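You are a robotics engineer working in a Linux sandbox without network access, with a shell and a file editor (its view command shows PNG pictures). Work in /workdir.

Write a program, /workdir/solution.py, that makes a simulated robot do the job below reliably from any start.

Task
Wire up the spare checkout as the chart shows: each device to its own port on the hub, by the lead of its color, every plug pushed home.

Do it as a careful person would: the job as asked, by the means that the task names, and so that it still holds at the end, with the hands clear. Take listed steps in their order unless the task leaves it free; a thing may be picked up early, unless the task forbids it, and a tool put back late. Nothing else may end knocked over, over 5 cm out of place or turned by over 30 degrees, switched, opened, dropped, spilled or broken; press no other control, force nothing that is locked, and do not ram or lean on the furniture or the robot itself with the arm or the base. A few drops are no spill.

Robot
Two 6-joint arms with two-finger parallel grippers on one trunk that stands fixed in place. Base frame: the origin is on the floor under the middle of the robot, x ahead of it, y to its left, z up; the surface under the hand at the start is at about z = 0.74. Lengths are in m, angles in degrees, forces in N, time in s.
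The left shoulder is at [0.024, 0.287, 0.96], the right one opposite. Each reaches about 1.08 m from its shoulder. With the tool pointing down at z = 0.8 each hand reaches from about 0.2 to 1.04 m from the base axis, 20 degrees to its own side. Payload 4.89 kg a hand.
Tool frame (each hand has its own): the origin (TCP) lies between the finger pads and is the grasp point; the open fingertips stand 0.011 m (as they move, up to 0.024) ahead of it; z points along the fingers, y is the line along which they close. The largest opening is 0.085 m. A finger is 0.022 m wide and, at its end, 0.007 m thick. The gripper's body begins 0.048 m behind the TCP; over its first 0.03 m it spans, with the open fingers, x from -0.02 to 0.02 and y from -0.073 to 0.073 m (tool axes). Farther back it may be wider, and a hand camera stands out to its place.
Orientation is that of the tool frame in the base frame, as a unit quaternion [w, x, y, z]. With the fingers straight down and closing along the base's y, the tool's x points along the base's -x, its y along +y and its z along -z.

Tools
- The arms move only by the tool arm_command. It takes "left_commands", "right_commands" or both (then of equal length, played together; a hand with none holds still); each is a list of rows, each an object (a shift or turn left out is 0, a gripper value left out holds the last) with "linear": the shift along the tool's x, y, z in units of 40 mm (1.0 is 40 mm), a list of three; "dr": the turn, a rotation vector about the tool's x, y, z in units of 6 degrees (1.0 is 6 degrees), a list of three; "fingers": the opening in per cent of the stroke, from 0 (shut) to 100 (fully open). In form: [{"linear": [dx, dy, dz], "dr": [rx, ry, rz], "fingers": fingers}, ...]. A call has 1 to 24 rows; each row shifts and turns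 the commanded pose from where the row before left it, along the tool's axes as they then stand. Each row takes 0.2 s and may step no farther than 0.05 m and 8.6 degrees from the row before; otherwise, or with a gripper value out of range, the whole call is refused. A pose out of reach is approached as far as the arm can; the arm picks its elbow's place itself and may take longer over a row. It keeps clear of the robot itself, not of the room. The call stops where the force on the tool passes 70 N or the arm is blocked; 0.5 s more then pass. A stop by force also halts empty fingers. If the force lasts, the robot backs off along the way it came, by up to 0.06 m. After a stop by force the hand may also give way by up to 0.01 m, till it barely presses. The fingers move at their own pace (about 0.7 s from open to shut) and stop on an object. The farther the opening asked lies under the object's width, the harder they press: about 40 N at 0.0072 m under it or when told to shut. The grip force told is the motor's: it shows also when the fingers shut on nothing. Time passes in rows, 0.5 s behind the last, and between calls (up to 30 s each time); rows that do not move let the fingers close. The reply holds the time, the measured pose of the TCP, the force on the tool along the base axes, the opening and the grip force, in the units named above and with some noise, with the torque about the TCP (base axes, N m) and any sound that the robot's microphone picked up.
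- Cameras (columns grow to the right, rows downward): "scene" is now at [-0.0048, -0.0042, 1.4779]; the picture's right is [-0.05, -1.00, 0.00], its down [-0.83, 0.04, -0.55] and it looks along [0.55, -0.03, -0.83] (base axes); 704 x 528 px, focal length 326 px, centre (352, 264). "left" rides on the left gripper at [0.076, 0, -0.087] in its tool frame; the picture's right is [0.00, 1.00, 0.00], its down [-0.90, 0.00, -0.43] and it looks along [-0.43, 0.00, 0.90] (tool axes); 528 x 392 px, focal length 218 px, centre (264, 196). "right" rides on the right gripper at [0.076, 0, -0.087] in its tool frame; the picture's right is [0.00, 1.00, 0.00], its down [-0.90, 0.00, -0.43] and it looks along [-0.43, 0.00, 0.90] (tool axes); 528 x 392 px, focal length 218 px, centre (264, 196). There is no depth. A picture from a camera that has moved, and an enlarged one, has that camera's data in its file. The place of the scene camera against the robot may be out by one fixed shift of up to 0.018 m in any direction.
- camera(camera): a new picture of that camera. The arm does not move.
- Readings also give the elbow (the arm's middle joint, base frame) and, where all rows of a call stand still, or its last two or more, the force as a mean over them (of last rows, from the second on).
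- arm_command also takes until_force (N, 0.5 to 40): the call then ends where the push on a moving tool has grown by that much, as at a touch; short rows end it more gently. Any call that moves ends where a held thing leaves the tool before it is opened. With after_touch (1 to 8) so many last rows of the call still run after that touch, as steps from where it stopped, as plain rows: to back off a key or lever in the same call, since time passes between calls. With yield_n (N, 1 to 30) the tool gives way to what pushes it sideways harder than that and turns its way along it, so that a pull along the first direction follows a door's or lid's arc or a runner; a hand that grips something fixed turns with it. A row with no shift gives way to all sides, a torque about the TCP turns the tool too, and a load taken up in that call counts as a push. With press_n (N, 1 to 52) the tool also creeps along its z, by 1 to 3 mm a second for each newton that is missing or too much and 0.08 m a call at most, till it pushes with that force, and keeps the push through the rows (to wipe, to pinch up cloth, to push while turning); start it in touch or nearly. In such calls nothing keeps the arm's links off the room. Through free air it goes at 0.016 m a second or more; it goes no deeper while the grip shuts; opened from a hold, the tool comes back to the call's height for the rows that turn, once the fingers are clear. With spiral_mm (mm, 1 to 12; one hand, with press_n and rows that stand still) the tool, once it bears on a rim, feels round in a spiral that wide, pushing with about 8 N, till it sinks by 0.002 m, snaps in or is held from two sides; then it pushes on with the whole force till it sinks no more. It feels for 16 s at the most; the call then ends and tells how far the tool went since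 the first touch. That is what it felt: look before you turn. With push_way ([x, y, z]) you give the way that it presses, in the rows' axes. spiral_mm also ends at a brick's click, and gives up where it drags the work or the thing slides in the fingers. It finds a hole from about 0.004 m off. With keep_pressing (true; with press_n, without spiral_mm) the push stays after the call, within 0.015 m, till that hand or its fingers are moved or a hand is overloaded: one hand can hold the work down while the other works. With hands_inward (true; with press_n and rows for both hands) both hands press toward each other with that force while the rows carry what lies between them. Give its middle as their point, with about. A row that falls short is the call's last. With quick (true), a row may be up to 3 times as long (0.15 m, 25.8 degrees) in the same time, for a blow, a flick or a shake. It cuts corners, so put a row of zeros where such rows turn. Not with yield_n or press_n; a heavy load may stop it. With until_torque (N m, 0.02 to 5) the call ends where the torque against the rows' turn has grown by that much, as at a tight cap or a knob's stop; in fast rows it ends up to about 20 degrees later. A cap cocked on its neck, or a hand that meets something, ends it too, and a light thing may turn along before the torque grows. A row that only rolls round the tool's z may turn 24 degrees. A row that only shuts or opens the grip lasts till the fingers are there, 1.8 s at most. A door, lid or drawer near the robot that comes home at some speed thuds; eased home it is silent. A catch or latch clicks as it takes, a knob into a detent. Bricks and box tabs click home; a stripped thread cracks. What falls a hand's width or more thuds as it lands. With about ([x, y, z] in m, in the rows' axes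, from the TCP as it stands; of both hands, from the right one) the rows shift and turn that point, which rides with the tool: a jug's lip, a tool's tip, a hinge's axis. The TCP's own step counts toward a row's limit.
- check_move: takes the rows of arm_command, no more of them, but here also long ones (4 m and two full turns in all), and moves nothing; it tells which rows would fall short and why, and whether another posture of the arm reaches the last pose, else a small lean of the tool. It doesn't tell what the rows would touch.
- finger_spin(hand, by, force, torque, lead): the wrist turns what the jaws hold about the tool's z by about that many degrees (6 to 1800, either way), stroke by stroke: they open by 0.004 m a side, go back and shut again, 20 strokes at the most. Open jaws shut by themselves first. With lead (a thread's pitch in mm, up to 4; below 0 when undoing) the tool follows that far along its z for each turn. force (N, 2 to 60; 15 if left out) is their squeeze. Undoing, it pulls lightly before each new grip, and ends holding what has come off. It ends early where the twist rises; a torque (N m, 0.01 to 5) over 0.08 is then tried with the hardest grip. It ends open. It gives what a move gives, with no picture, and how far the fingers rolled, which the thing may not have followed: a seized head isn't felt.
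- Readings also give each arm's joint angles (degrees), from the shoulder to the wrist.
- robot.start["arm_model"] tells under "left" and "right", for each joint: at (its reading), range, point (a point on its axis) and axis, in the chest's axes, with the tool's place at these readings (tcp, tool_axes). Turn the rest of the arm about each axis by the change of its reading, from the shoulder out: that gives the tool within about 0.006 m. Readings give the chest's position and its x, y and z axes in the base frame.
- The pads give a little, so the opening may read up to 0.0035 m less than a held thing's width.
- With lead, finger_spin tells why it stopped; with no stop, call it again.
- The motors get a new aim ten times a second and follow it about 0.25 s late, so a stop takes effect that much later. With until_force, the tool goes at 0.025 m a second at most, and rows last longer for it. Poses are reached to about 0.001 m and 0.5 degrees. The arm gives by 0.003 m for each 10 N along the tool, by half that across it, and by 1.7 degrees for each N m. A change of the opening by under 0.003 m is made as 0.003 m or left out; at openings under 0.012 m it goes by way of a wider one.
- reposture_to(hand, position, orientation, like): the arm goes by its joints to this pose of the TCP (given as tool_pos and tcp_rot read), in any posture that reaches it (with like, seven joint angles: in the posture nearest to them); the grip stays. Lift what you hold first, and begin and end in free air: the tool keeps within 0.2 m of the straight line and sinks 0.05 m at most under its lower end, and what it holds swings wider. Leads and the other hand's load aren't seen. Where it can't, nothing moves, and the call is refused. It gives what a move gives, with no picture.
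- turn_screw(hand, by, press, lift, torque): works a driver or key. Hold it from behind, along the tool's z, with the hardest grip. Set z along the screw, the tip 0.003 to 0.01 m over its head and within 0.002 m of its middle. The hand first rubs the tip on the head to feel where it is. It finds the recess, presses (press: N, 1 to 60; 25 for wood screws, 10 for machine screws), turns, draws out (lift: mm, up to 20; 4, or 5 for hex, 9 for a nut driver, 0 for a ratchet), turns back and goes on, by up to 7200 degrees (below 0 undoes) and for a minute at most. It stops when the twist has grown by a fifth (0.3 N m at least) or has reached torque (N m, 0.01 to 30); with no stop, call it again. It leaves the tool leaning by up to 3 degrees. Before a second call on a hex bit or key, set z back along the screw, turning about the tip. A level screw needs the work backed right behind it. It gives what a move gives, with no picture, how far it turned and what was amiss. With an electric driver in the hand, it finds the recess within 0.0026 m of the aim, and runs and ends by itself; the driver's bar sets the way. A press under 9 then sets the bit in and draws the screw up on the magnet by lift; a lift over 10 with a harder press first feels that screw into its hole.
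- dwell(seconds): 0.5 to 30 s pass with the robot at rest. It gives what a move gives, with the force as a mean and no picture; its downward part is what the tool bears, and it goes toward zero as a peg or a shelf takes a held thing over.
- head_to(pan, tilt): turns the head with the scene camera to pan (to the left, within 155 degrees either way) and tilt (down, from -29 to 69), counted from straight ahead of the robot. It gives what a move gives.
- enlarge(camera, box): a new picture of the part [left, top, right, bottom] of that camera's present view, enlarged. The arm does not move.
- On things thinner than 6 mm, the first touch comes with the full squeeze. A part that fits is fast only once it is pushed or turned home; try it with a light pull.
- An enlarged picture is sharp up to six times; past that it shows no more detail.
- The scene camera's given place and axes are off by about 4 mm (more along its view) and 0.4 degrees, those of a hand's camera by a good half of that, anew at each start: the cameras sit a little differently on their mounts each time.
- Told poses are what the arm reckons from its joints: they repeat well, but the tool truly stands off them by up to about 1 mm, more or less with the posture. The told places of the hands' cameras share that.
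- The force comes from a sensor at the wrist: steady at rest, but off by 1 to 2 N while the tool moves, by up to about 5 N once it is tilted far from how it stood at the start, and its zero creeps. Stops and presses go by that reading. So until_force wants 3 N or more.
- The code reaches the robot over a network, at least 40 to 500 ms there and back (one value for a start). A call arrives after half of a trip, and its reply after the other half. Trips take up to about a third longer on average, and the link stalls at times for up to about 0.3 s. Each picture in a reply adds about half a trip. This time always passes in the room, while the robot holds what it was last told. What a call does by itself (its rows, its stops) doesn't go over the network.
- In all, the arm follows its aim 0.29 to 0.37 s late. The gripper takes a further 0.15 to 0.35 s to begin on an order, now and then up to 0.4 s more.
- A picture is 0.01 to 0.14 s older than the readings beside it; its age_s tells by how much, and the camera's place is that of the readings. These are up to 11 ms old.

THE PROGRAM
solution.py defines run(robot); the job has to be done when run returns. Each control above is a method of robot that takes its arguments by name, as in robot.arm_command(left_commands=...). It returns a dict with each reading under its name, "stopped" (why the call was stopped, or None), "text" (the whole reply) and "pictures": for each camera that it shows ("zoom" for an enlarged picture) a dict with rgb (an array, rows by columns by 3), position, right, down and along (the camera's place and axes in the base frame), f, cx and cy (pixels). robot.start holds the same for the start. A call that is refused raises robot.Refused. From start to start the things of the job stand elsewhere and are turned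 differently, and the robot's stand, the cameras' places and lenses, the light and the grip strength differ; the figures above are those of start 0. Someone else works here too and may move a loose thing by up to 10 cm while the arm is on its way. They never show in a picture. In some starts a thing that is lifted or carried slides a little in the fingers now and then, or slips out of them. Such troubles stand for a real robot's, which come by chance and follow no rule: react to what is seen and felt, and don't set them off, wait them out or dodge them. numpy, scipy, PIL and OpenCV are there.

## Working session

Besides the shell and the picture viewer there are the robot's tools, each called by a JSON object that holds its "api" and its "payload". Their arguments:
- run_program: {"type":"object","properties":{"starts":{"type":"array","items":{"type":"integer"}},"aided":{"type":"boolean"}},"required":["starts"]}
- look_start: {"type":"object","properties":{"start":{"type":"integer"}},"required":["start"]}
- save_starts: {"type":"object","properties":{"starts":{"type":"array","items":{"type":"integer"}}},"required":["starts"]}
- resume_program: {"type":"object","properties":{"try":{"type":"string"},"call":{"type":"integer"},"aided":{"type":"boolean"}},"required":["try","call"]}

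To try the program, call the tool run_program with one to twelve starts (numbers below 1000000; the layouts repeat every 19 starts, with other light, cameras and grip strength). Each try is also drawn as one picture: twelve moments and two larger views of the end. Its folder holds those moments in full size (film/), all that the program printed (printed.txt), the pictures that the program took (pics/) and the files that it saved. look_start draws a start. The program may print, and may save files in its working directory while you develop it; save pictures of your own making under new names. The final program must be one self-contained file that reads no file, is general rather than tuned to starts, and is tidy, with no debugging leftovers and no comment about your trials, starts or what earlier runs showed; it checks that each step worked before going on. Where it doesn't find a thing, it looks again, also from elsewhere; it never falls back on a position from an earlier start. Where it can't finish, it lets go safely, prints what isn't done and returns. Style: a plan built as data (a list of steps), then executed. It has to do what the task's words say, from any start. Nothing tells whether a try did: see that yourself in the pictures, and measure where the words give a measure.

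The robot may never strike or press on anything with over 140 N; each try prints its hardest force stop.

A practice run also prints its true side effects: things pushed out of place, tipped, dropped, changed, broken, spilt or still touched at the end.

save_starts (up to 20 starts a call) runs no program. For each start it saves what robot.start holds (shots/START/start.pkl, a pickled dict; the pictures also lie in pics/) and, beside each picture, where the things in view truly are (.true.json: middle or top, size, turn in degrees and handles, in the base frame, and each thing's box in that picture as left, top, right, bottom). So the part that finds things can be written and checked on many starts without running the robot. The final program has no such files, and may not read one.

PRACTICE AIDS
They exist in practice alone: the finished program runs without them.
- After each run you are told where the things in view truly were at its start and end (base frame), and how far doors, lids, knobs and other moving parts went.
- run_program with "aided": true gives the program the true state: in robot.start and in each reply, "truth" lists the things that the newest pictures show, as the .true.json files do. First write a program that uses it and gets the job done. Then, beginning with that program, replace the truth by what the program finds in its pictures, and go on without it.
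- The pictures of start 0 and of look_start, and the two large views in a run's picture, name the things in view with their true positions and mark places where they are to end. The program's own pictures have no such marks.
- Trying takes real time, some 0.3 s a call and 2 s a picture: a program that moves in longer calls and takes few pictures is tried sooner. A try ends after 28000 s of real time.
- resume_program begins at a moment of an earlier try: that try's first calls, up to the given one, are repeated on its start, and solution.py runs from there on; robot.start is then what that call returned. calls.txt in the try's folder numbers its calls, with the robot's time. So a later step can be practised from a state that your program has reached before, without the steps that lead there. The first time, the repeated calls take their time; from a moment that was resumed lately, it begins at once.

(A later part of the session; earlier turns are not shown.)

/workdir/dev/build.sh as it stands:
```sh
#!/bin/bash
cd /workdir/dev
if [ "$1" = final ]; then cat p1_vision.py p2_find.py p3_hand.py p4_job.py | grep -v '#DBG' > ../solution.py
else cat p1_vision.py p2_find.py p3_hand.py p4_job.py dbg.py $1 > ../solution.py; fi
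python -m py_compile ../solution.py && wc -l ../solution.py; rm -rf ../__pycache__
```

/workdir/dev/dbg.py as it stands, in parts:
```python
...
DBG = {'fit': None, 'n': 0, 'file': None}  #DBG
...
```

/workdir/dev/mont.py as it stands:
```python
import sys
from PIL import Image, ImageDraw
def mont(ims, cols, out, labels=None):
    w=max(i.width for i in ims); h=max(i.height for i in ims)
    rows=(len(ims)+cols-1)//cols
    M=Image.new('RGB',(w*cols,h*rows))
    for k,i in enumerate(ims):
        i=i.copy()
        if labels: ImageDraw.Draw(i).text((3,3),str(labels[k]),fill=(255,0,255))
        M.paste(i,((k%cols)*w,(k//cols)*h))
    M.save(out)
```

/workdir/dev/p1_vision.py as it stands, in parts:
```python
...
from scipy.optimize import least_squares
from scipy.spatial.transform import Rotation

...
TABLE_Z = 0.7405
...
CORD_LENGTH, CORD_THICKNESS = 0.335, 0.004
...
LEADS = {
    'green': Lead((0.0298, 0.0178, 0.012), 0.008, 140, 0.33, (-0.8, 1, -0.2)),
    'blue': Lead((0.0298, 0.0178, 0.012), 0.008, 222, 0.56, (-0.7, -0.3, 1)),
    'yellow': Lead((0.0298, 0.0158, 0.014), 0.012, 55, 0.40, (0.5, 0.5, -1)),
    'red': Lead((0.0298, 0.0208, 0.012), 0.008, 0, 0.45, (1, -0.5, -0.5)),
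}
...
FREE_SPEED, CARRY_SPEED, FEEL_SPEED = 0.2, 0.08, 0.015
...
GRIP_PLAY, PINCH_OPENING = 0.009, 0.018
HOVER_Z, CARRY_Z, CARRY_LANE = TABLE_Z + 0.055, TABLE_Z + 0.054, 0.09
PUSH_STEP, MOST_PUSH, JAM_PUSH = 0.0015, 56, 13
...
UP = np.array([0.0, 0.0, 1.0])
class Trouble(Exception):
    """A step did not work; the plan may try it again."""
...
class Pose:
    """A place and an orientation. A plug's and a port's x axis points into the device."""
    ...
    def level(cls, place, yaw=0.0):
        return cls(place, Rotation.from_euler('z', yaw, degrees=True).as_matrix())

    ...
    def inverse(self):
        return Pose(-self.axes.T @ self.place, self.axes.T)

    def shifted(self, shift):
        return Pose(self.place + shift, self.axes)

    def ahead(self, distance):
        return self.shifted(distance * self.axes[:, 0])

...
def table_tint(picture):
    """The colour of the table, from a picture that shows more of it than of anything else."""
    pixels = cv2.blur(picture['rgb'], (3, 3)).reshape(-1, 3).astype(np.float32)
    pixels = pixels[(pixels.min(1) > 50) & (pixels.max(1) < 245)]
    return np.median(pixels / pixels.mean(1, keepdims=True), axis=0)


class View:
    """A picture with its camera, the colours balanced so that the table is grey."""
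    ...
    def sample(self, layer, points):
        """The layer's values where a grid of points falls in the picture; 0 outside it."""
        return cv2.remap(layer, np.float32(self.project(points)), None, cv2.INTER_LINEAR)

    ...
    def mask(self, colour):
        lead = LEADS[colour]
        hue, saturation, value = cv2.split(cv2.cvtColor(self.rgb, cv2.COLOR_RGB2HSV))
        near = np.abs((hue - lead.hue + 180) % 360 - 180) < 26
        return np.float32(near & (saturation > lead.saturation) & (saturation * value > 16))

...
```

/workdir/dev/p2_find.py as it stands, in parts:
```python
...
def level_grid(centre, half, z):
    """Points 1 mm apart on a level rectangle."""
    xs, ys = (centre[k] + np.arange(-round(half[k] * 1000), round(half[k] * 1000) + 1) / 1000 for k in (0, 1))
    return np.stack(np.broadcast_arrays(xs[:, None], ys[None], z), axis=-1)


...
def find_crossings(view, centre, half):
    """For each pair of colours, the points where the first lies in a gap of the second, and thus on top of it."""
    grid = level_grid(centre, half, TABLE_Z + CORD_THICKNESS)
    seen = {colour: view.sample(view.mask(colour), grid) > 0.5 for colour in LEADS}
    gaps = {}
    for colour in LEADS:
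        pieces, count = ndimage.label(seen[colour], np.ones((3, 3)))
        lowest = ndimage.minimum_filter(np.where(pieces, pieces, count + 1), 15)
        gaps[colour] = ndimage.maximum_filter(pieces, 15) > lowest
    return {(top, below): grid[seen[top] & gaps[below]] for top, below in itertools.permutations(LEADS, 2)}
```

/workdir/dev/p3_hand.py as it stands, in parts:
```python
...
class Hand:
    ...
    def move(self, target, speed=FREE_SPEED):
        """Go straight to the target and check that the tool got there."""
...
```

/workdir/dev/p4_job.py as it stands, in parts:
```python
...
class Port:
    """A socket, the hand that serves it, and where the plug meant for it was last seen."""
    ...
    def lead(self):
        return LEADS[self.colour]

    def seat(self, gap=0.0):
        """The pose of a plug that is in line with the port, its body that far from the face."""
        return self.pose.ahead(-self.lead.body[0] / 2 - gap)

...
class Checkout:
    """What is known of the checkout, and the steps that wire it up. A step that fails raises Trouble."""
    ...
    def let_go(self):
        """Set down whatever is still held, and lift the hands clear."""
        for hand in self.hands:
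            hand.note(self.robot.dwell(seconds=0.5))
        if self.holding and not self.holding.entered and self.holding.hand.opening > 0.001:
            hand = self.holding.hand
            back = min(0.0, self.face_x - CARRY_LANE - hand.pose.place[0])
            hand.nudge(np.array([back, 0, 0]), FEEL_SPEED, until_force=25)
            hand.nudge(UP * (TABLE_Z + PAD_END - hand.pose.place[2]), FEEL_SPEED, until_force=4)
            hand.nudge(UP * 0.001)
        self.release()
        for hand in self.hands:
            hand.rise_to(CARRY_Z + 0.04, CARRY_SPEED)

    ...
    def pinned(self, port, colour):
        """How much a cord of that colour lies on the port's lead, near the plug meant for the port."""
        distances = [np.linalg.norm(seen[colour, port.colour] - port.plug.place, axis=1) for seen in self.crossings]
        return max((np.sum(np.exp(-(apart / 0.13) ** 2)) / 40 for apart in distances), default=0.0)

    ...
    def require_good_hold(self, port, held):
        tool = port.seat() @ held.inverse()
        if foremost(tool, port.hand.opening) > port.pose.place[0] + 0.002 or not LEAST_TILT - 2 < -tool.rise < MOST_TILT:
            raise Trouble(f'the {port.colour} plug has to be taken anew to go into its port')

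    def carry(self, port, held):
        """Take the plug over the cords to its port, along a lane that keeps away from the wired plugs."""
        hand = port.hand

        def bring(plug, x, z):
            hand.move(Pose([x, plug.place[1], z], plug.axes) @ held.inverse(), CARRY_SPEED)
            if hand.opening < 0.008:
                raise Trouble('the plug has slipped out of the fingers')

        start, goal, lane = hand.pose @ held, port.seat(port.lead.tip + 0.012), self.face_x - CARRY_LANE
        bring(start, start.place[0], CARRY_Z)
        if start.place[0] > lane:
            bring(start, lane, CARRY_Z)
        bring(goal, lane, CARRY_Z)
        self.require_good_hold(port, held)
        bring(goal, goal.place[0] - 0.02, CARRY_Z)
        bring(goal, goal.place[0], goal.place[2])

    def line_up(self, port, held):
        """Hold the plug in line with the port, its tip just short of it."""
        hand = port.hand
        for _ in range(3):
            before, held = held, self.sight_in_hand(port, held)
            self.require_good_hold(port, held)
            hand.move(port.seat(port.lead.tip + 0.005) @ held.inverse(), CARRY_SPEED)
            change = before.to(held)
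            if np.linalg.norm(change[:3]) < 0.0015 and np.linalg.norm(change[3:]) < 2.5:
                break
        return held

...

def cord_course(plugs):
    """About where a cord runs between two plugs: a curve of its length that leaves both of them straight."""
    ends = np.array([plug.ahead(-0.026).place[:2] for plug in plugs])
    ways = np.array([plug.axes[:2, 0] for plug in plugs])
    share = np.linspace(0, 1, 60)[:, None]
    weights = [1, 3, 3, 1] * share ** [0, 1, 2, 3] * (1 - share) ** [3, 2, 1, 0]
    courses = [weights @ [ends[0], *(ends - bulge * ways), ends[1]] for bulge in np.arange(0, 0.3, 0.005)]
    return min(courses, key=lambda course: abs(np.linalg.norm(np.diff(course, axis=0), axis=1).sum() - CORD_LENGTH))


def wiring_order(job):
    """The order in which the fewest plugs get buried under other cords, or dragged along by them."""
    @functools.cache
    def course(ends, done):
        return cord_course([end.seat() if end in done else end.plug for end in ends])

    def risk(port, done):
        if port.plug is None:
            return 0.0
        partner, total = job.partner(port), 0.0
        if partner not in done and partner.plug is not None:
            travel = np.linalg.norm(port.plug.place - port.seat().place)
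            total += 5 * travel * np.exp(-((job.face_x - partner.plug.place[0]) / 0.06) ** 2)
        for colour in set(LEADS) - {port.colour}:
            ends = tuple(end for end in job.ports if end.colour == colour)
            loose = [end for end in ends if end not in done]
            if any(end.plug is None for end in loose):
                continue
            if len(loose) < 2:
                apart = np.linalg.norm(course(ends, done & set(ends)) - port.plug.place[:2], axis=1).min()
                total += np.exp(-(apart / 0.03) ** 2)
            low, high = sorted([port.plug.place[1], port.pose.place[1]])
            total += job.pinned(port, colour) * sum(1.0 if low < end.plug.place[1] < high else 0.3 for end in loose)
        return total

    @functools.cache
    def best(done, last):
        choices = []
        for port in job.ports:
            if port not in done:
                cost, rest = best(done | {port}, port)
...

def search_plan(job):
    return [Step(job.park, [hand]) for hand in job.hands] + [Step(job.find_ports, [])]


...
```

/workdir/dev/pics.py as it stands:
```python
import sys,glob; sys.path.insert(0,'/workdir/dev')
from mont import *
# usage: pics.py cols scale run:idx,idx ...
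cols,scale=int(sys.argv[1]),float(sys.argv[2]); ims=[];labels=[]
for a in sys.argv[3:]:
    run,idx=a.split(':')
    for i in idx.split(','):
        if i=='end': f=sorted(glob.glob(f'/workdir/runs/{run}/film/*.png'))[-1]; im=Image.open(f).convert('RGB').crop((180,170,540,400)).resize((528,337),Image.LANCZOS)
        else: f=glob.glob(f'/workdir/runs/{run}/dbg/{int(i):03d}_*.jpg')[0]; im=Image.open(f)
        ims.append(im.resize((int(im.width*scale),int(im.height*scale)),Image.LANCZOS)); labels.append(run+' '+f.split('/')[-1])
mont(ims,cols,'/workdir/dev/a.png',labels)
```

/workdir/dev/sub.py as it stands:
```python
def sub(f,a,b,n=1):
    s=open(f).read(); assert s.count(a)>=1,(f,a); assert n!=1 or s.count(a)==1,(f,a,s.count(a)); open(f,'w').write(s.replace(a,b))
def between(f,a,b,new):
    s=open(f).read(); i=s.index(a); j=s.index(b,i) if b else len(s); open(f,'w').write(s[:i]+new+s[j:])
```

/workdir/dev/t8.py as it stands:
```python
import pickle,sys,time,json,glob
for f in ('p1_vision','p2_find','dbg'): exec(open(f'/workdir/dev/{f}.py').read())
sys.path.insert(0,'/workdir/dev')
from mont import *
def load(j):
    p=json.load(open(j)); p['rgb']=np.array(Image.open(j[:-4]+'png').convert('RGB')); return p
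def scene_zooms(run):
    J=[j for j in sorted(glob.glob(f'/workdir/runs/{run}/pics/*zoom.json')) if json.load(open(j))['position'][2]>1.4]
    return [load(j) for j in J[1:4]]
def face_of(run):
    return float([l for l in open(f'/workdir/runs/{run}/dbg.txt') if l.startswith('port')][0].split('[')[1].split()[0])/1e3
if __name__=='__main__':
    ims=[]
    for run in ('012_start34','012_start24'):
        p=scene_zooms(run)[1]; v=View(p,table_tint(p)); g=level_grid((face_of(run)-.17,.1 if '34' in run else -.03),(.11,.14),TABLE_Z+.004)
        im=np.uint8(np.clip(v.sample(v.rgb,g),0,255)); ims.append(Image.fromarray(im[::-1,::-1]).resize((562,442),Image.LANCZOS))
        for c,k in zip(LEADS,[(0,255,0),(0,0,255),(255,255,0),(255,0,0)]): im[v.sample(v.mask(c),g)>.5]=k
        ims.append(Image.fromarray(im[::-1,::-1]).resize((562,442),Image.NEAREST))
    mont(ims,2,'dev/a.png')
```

View /workdir/dev/a.png

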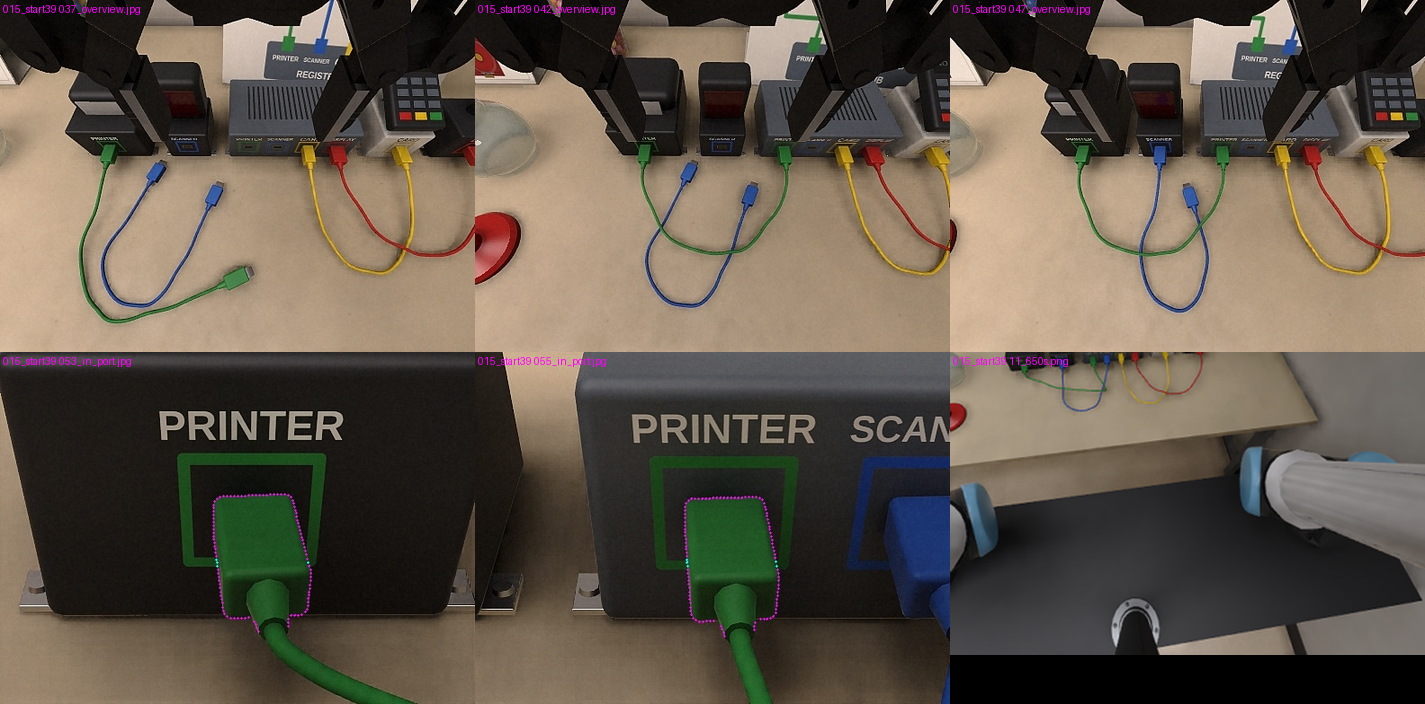

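```bash
cd /workdir/dev; python - <<'E'
from sub import *
f='p4_job.py'
between(f,"def cord_course","def search_plan",'''def cord_course(plugs):
    """About where a cord runs between two plugs: a curve of its length that leaves both of them straight."""
    ends = np.array([plug.ahead(-0.026).place[:2] for plug in plugs])
    ways = np.array([plug.axes[:2, 0] for plug in plugs])
    share = np.linspace(0, 1, 60)[:, None]
    weights = [1, 3, 3, 1] * share ** [0, 1, 2, 3] * (1 - share) ** [3, 2, 1, 0]
    courses = [weights @ [ends[0], *(ends - bulge * ways), ends[1]] for bulge in np.arange(0, 0.3, 0.005)]
    return min(courses, key=lambda course: abs(np.linalg.norm(np.diff(course, axis=0), axis=1).sum() - CORD_LENGTH))


def wiring_order(job):
    """The order in which the fewest plugs get buried under other cords, and the fewest cords get hooked."""
    wired = frozenset(port for port in job.ports if port.wired)
    if any(port.plug is None for port in set(job.ports) - wired):
        return sorted((port for port in job.ports if not port.wired), key=lambda port: port.plug is None)
    course = functools.cache(cord_course)
    seats = {port: port.seat() for port in job.ports}

    def risk(port, done):
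        plugs = {end: seats[end] if end in done else end.plug for end in job.ports}
        partner = job.partner(port)
        tail = course((port.plug, plugs[partner]))[:25]
        low, high = sorted([port.plug.place[1], port.pose.place[1]])
        total = 0.0
        if partner not in done:
            total += 5 * (high - low) * np.exp(-((job.face_x - partner.plug.place[0]) / 0.06) ** 2)
        for colour in set(LEADS) - {port.colour}:
            ends = [end for end in job.ports if end.colour == colour]
            if done.isdisjoint(ends):
                on_top = job.pinned(port, colour)
            else:
                cord = course(tuple(plugs[end] for end in ends))
                on_top = np.exp(-(cdist(cord, tail).min() / 0.015) ** 2)
                total += np.exp(-(cdist(cord, [port.plug.place[:2]]).min() / 0.03) ** 2)
            passed = any(low < plugs[end].place[1] < high for end in ends)
            total += on_top * (0.6 * passed + 0.1) * (1 + 0.4 * len(set(ends) - done))
        return total

    @functools.cache
    def best(done, last_hand):
        choices = []
        for port in job.ports:
            if port not in done:
                cost, rest = best(done | {port}, port.hand)
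                choices.append((cost + risk(port, done) + 0.03 * (port.hand is not last_hand), [port, *rest]))
        return min(choices, key=lambda choice: choice[0], default=(0.0, []))

    done, text = wired, []  #DBG
    for port in best(done, None)[1]: text.append(f'{port.colour[0]}{port.owner[0]} {risk(port, done):.2f}'); done |= {port}  #DBG
    dbg('  order', *text)  #DBG
    return best(wired, None)[1]


''')
sub('p1_vision.py',"from scipy.spatial.transform","from scipy.spatial.distance import cdist\nfrom scipy.spatial.transform")
between(f,"    def carry(self","    def line_up",'''    def carry(self, port, held):
        """Take the plug over the cords, and hold it before its port."""
        hand = port.hand

        def bring(plug):
            hand.move(plug @ held.inverse(), CARRY_SPEED)
            if hand.opening < 0.008:
                raise Trouble('the plug has slipped out of the fingers')

        for plug in (hand.pose @ held, port.seat(0.04)):
            bring(plug.shifted(UP * (CARRY_Z - plug.place[2])))
        self.require_good_hold(port, held)
        bring(port.seat(port.lead.tip + 0.012))

''')
sub(f,"self.face_x - CARRY_LANE - hand","self.face_x - 0.08 - hand")
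sub('p1_vision.py',"HOVER_Z, CARRY_Z, CARRY_LANE = TABLE_Z + 0.055, TABLE_Z + 0.054, 0.09","HOVER_Z, CARRY_Z = TABLE_Z + 0.055, TABLE_Z + 0.054")
E
cat > t7.py <<'E'
import pickle,sys,time,json,glob,re
src=''.join(open(f'/workdir/dev/{f}.py').read() for f in ('p1_vision','p2_find','p3_hand','p4_job','dbg')); exec(src)
sys.path.insert(0,'/workdir/dev')
from t8 import scene_zooms
seen=set()
for d in sorted(glob.glob('/workdir/runs/01[0-9]_*'))[::-1]:
    run=d.split('/')[-1]; s=int(run.split('start')[1])%19
    if s in seen or run[:3]=='011': continue
    seen.add(s)
    T=json.load(open(f'/workdir/shots/{s}/pics/000_scene.true.json'))['things']
    L=[l for l in open(d+'/dbg.txt') if l.startswith('port')]
    job=Checkout.__new__(Checkout); job.ports=[]
    for l in L:
        w=l.replace('[',' ').split(); job.ports.append(Port(w[2],w[6],Pose.level(np.array(w[7:10],float)/1e3),'L' if w[2] in('green','blue') else 'R'))
    job.crossings=[]
    for p,h in zip(scene_zooms(run)[1:],'LR'):
        c=[job.face_x-.17,np.mean([q.pose.place[1] for q in job.ports if q.hand==h])]
        job.crossings.append(find_crossings(View(p,table_tint(p)),c,(.15,.3)))
    for c in LEADS:
        P=sorted([t for t in T if t['name']==c+' plug'],key=lambda t:-t['centre'][1])
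        for p,t in zip([p for p in job.ports if p.colour==c],P): p.plug=Pose.level(t['centre'],t['yaw']+90)
    t0=time.time()
    def dbg(*a,**k): print(s,[f'{k[0][0]}>{k[1][0]}' for c in job.crossings for k,v in c.items() if len(v)],*a[1:],round(time.time()-t0,1))
    wiring_order(job)
E
python t7.py | sort -n; sed -i 's/crop((180,170,540,400)).resize((528,337)/crop((150,60,470,270)).resize((528,346)/' pics.py; ./build.sh
```

```text
0 ['g>b'] yh 0.01 rh 0.04 yd 0.31 rd 0.00 gd 0.00 gh 0.00 bd 0.13 bh 0.10 0.1
1 ['g>b'] yh 0.00 yd 0.00 rd 0.04 rh 0.00 gh 0.00 bd 0.06 bh 0.48 gd 0.07 0.1
2 [] yh 0.00 yd 0.00 rd 0.00 rh 0.00 bd 0.05 bh 0.00 gd 0.00 gh 0.01 0.1
3 ['b>y', 'b>y'] gd 0.00 gh 0.00 bd 0.02 bh 0.00 yh 0.13 yd 0.00 rd 0.14 rh 0.00 0.1
5 ['b>y', 'y>b', 'b>y', 'y>b'] gh 0.02 gd 0.00 bd 0.17 bh 0.97 yh 0.09 rd 0.01 rh 0.00 yd 0.26 0.1
8 ['b>y', 'b>y'] yd 0.05 rh 0.00 rd 0.00 yh 0.41 bd 0.00 bh 0.00 gd 0.00 gh 0.13 0.1
9 [] bd 0.01 gd 0.07 bh 0.00 gh 0.00 yd 0.00 yh 0.00 rd 0.11 rh 0.00 0.1
10 ['g>b', 'g>b'] gh 0.00 gd 0.00 bh 0.07 bd 0.14 yh 0.07 rd 0.00 rh 0.00 yd 0.90 0.1
11 ['r>y'] bh 0.00 bd 0.00 gd 0.01 gh 0.00 rd 0.00 yh 0.20 yd 0.12 rh 0.07 0.1
12 ['g>b', 'g>b'] yh 0.01 yd 0.00 rd 0.10 rh 0.00 gh 0.00 gd 0.00 bh 0.09 bd 0.21 0.1
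15 ['g>b', 'b>g'] yd 0.01 yh 0.00 rh 0.06 rd 0.00 bd 0.05 gd 0.02 bh 0.00 gh 0.21 0.1
16 ['g>b', 'g>b'] yh 0.00 yd 0.00 rd 0.01 rh 0.02 gh 0.00 gd 0.00 bh 0.20 bd 0.20 0.1
17 [] bh 0.00 bd 0.00 gd 0.12 gh 0.04 yd 0.01 yh 0.00 rd 0.08 rh 0.07 0.1
18 [] bh 0.01 bd 0.00 gd 0.01 gh 0.03 yd 0.00 yh 0.00 rd 0.28 rh 0.00 0.1
1167 ../solution.py
```

```bash
cd /workdir/dev; python - <<'E'
from sub import *
f='p4_job.py'
between(f,"        tail = course((port.plug","        return total",'''        tail = course((port.plug, plugs[partner]))[:25]
        way = np.linspace(port.plug.place[:2], seats[port].place[:2], 30)
        travel = np.ptp(way[:, 1])
        total = 0.0
        if partner not in done:
            total += 5 * travel * np.exp(-((job.face_x - partner.plug.place[0]) / 0.06) ** 2)
        for colour in set(LEADS) - {port.colour}:
            ends = [end for end in job.ports if end.colour == colour]
            cord = course(tuple(plugs[end] for end in ends))
            if done.isdisjoint(ends):
                on_top = 1.5 * job.pinned(port, colour)
            else:
                on_top = nearness(cord, tail, 0.015)
                total += nearness(cord, way[:1], 0.03)
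            passed = any(way[:, 1].min() < plugs[end].place[1] < way[:, 1].max() for end in ends)
            total += on_top * (0.5 * max(passed, nearness(cord, way, 0.015)) + 2 * travel)
''')
sub(f,"def wiring_order",'''def nearness(first, second, scale):
    """1 for two sets of points that meet, falling toward 0 as they lie farther apart than scale."""
    return np.exp(-(cdist(first, second).min() / scale) ** 2)


def wiring_order''')
E
python t7.py | sort -n; ./build.sh
```

```text
0 ['g>b'] yh 0.01 rh 0.04 yd 0.27 rd 0.00 gd 0.00 gh 0.00 bd 0.10 bh 0.10 0.2
1 ['g>b'] yh 0.00 yd 0.00 rd 0.04 rh 0.00 gh 0.00 bd 0.06 bh 0.36 gd 0.07 0.2
2 [] yh 0.00 yd 0.00 rd 0.00 rh 0.00 bd 0.05 bh 0.00 gd 0.00 gh 0.01 0.2
3 ['b>y', 'b>y'] gd 0.00 gh 0.00 bd 0.02 bh 0.00 yh 0.13 yd 0.00 rd 0.14 rh 0.00 0.2
5 ['b>y', 'y>b', 'b>y', 'y>b'] gh 0.02 gd 0.00 bh 0.85 yh 0.09 rd 0.01 rh 0.00 yd 0.26 bd 0.26 0.2
8 ['b>y', 'b>y'] yd 0.09 rh 0.00 rd 0.00 yh 0.35 bd 0.00 bh 0.00 gd 0.00 gh 0.13 0.2
9 [] bd 0.01 gd 0.07 bh 0.00 gh 0.00 yd 0.00 yh 0.00 rd 0.11 rh 0.00 0.2
10 ['g>b', 'g>b'] gh 0.00 bh 0.07 bd 0.12 gd 0.00 yh 0.07 rd 0.00 rh 0.00 yd 0.91 0.2
11 ['r>y'] bh 0.00 bd 0.00 gd 0.01 gh 0.00 rd 0.00 yh 0.20 yd 0.07 rh 0.07 0.2
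12 ['g>b', 'g>b'] yh 0.01 yd 0.00 rd 0.10 rh 0.00 gd 0.01 bd 0.07 gh 0.07 bh 0.09 0.2
15 ['g>b', 'b>g'] yd 0.01 yh 0.00 rh 0.06 rd 0.00 bd 0.02 gd 0.02 bh 0.00 gh 0.21 0.2
16 ['g>b', 'g>b'] yh 0.00 yd 0.00 rd 0.01 rh 0.02 gh 0.00 gd 0.00 bh 0.20 bd 0.18 0.2
17 [] bh 0.00 bd 0.00 gd 0.12 gh 0.04 yd 0.01 yh 0.00 rd 0.08 rh 0.07 0.2
18 [] bh 0.01 bd 0.00 gd 0.01 gh 0.03 yd 0.00 yh 0.00 rd 0.28 rh 0.00 0.2
1173 ../solution.py
```

```bash
cd /workdir/dev; python - <<'E'
from sub import *
sub('p2_find.py',"""        lowest = ndimage""","""        pieces[np.bincount(pieces.ravel())[pieces] < 40] = 0
        lowest = ndimage""")
E
sed -i "s/f'{k\[0\]\[0\]}>{k\[1\]\[0\]}'/f'{k[0][0]}>{k[1][0]} {len(v)}'/" t7.py; python t7.py | sort -n | grep -E '^(3|5|8|10|15) '; cat > t9.py <<'E'
from t8 import *
ims=[]
for run in ('013_start43','012_start24'):
  for p in scene_zooms(run)[2:]:
    v=View(p,table_tint(p)); g=level_grid((face_of(run)-.11,-.08),(.08,.11),TABLE_Z+.004)
    im=np.uint8(np.clip(v.sample(v.rgb,g),0,255)); ims.append(Image.fromarray(im[::-1,::-1]).resize((442,322),Image.LANCZOS))
    for c,k in zip(LEADS,[(0,255,0),(0,0,255),(255,255,0),(255,0,0)]): im[v.sample(v.mask(c),g)>.5]=k
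    ims.append(Image.fromarray(im[::-1,::-1]).resize((442,322),Image.NEAREST))
mont(ims,2,'/workdir/dev/a.png')
E
python t9.py
```

```text
3 ['b>y 38', 'b>y 37'] gd 0.00 gh 0.00 bd 0.02 bh 0.00 yh 0.13 yd 0.00 rd 0.14 rh 0.00 0.2
5 ['b>y 10', 'y>b 48', 'b>y 6', 'y>b 51'] gh 0.02 gd 0.00 bh 0.85 yh 0.09 rd 0.01 rh 0.00 yd 0.26 bd 0.26 0.2
8 ['b>y 31', 'b>y 35'] yd 0.09 rh 0.00 rd 0.00 yh 0.35 bd 0.00 bh 0.00 gd 0.00 gh 0.13 0.2
10 ['g>b 48', 'g>b 48'] gh 0.00 bh 0.07 bd 0.12 gd 0.00 yh 0.07 rd 0.00 rh 0.00 yd 0.91 0.2
15 ['g>b 54', 'b>g 35'] yd 0.01 yh 0.00 rh 0.06 rd 0.00 bd 0.02 gd 0.02 bh 0.00 gh 0.21 0.2
```

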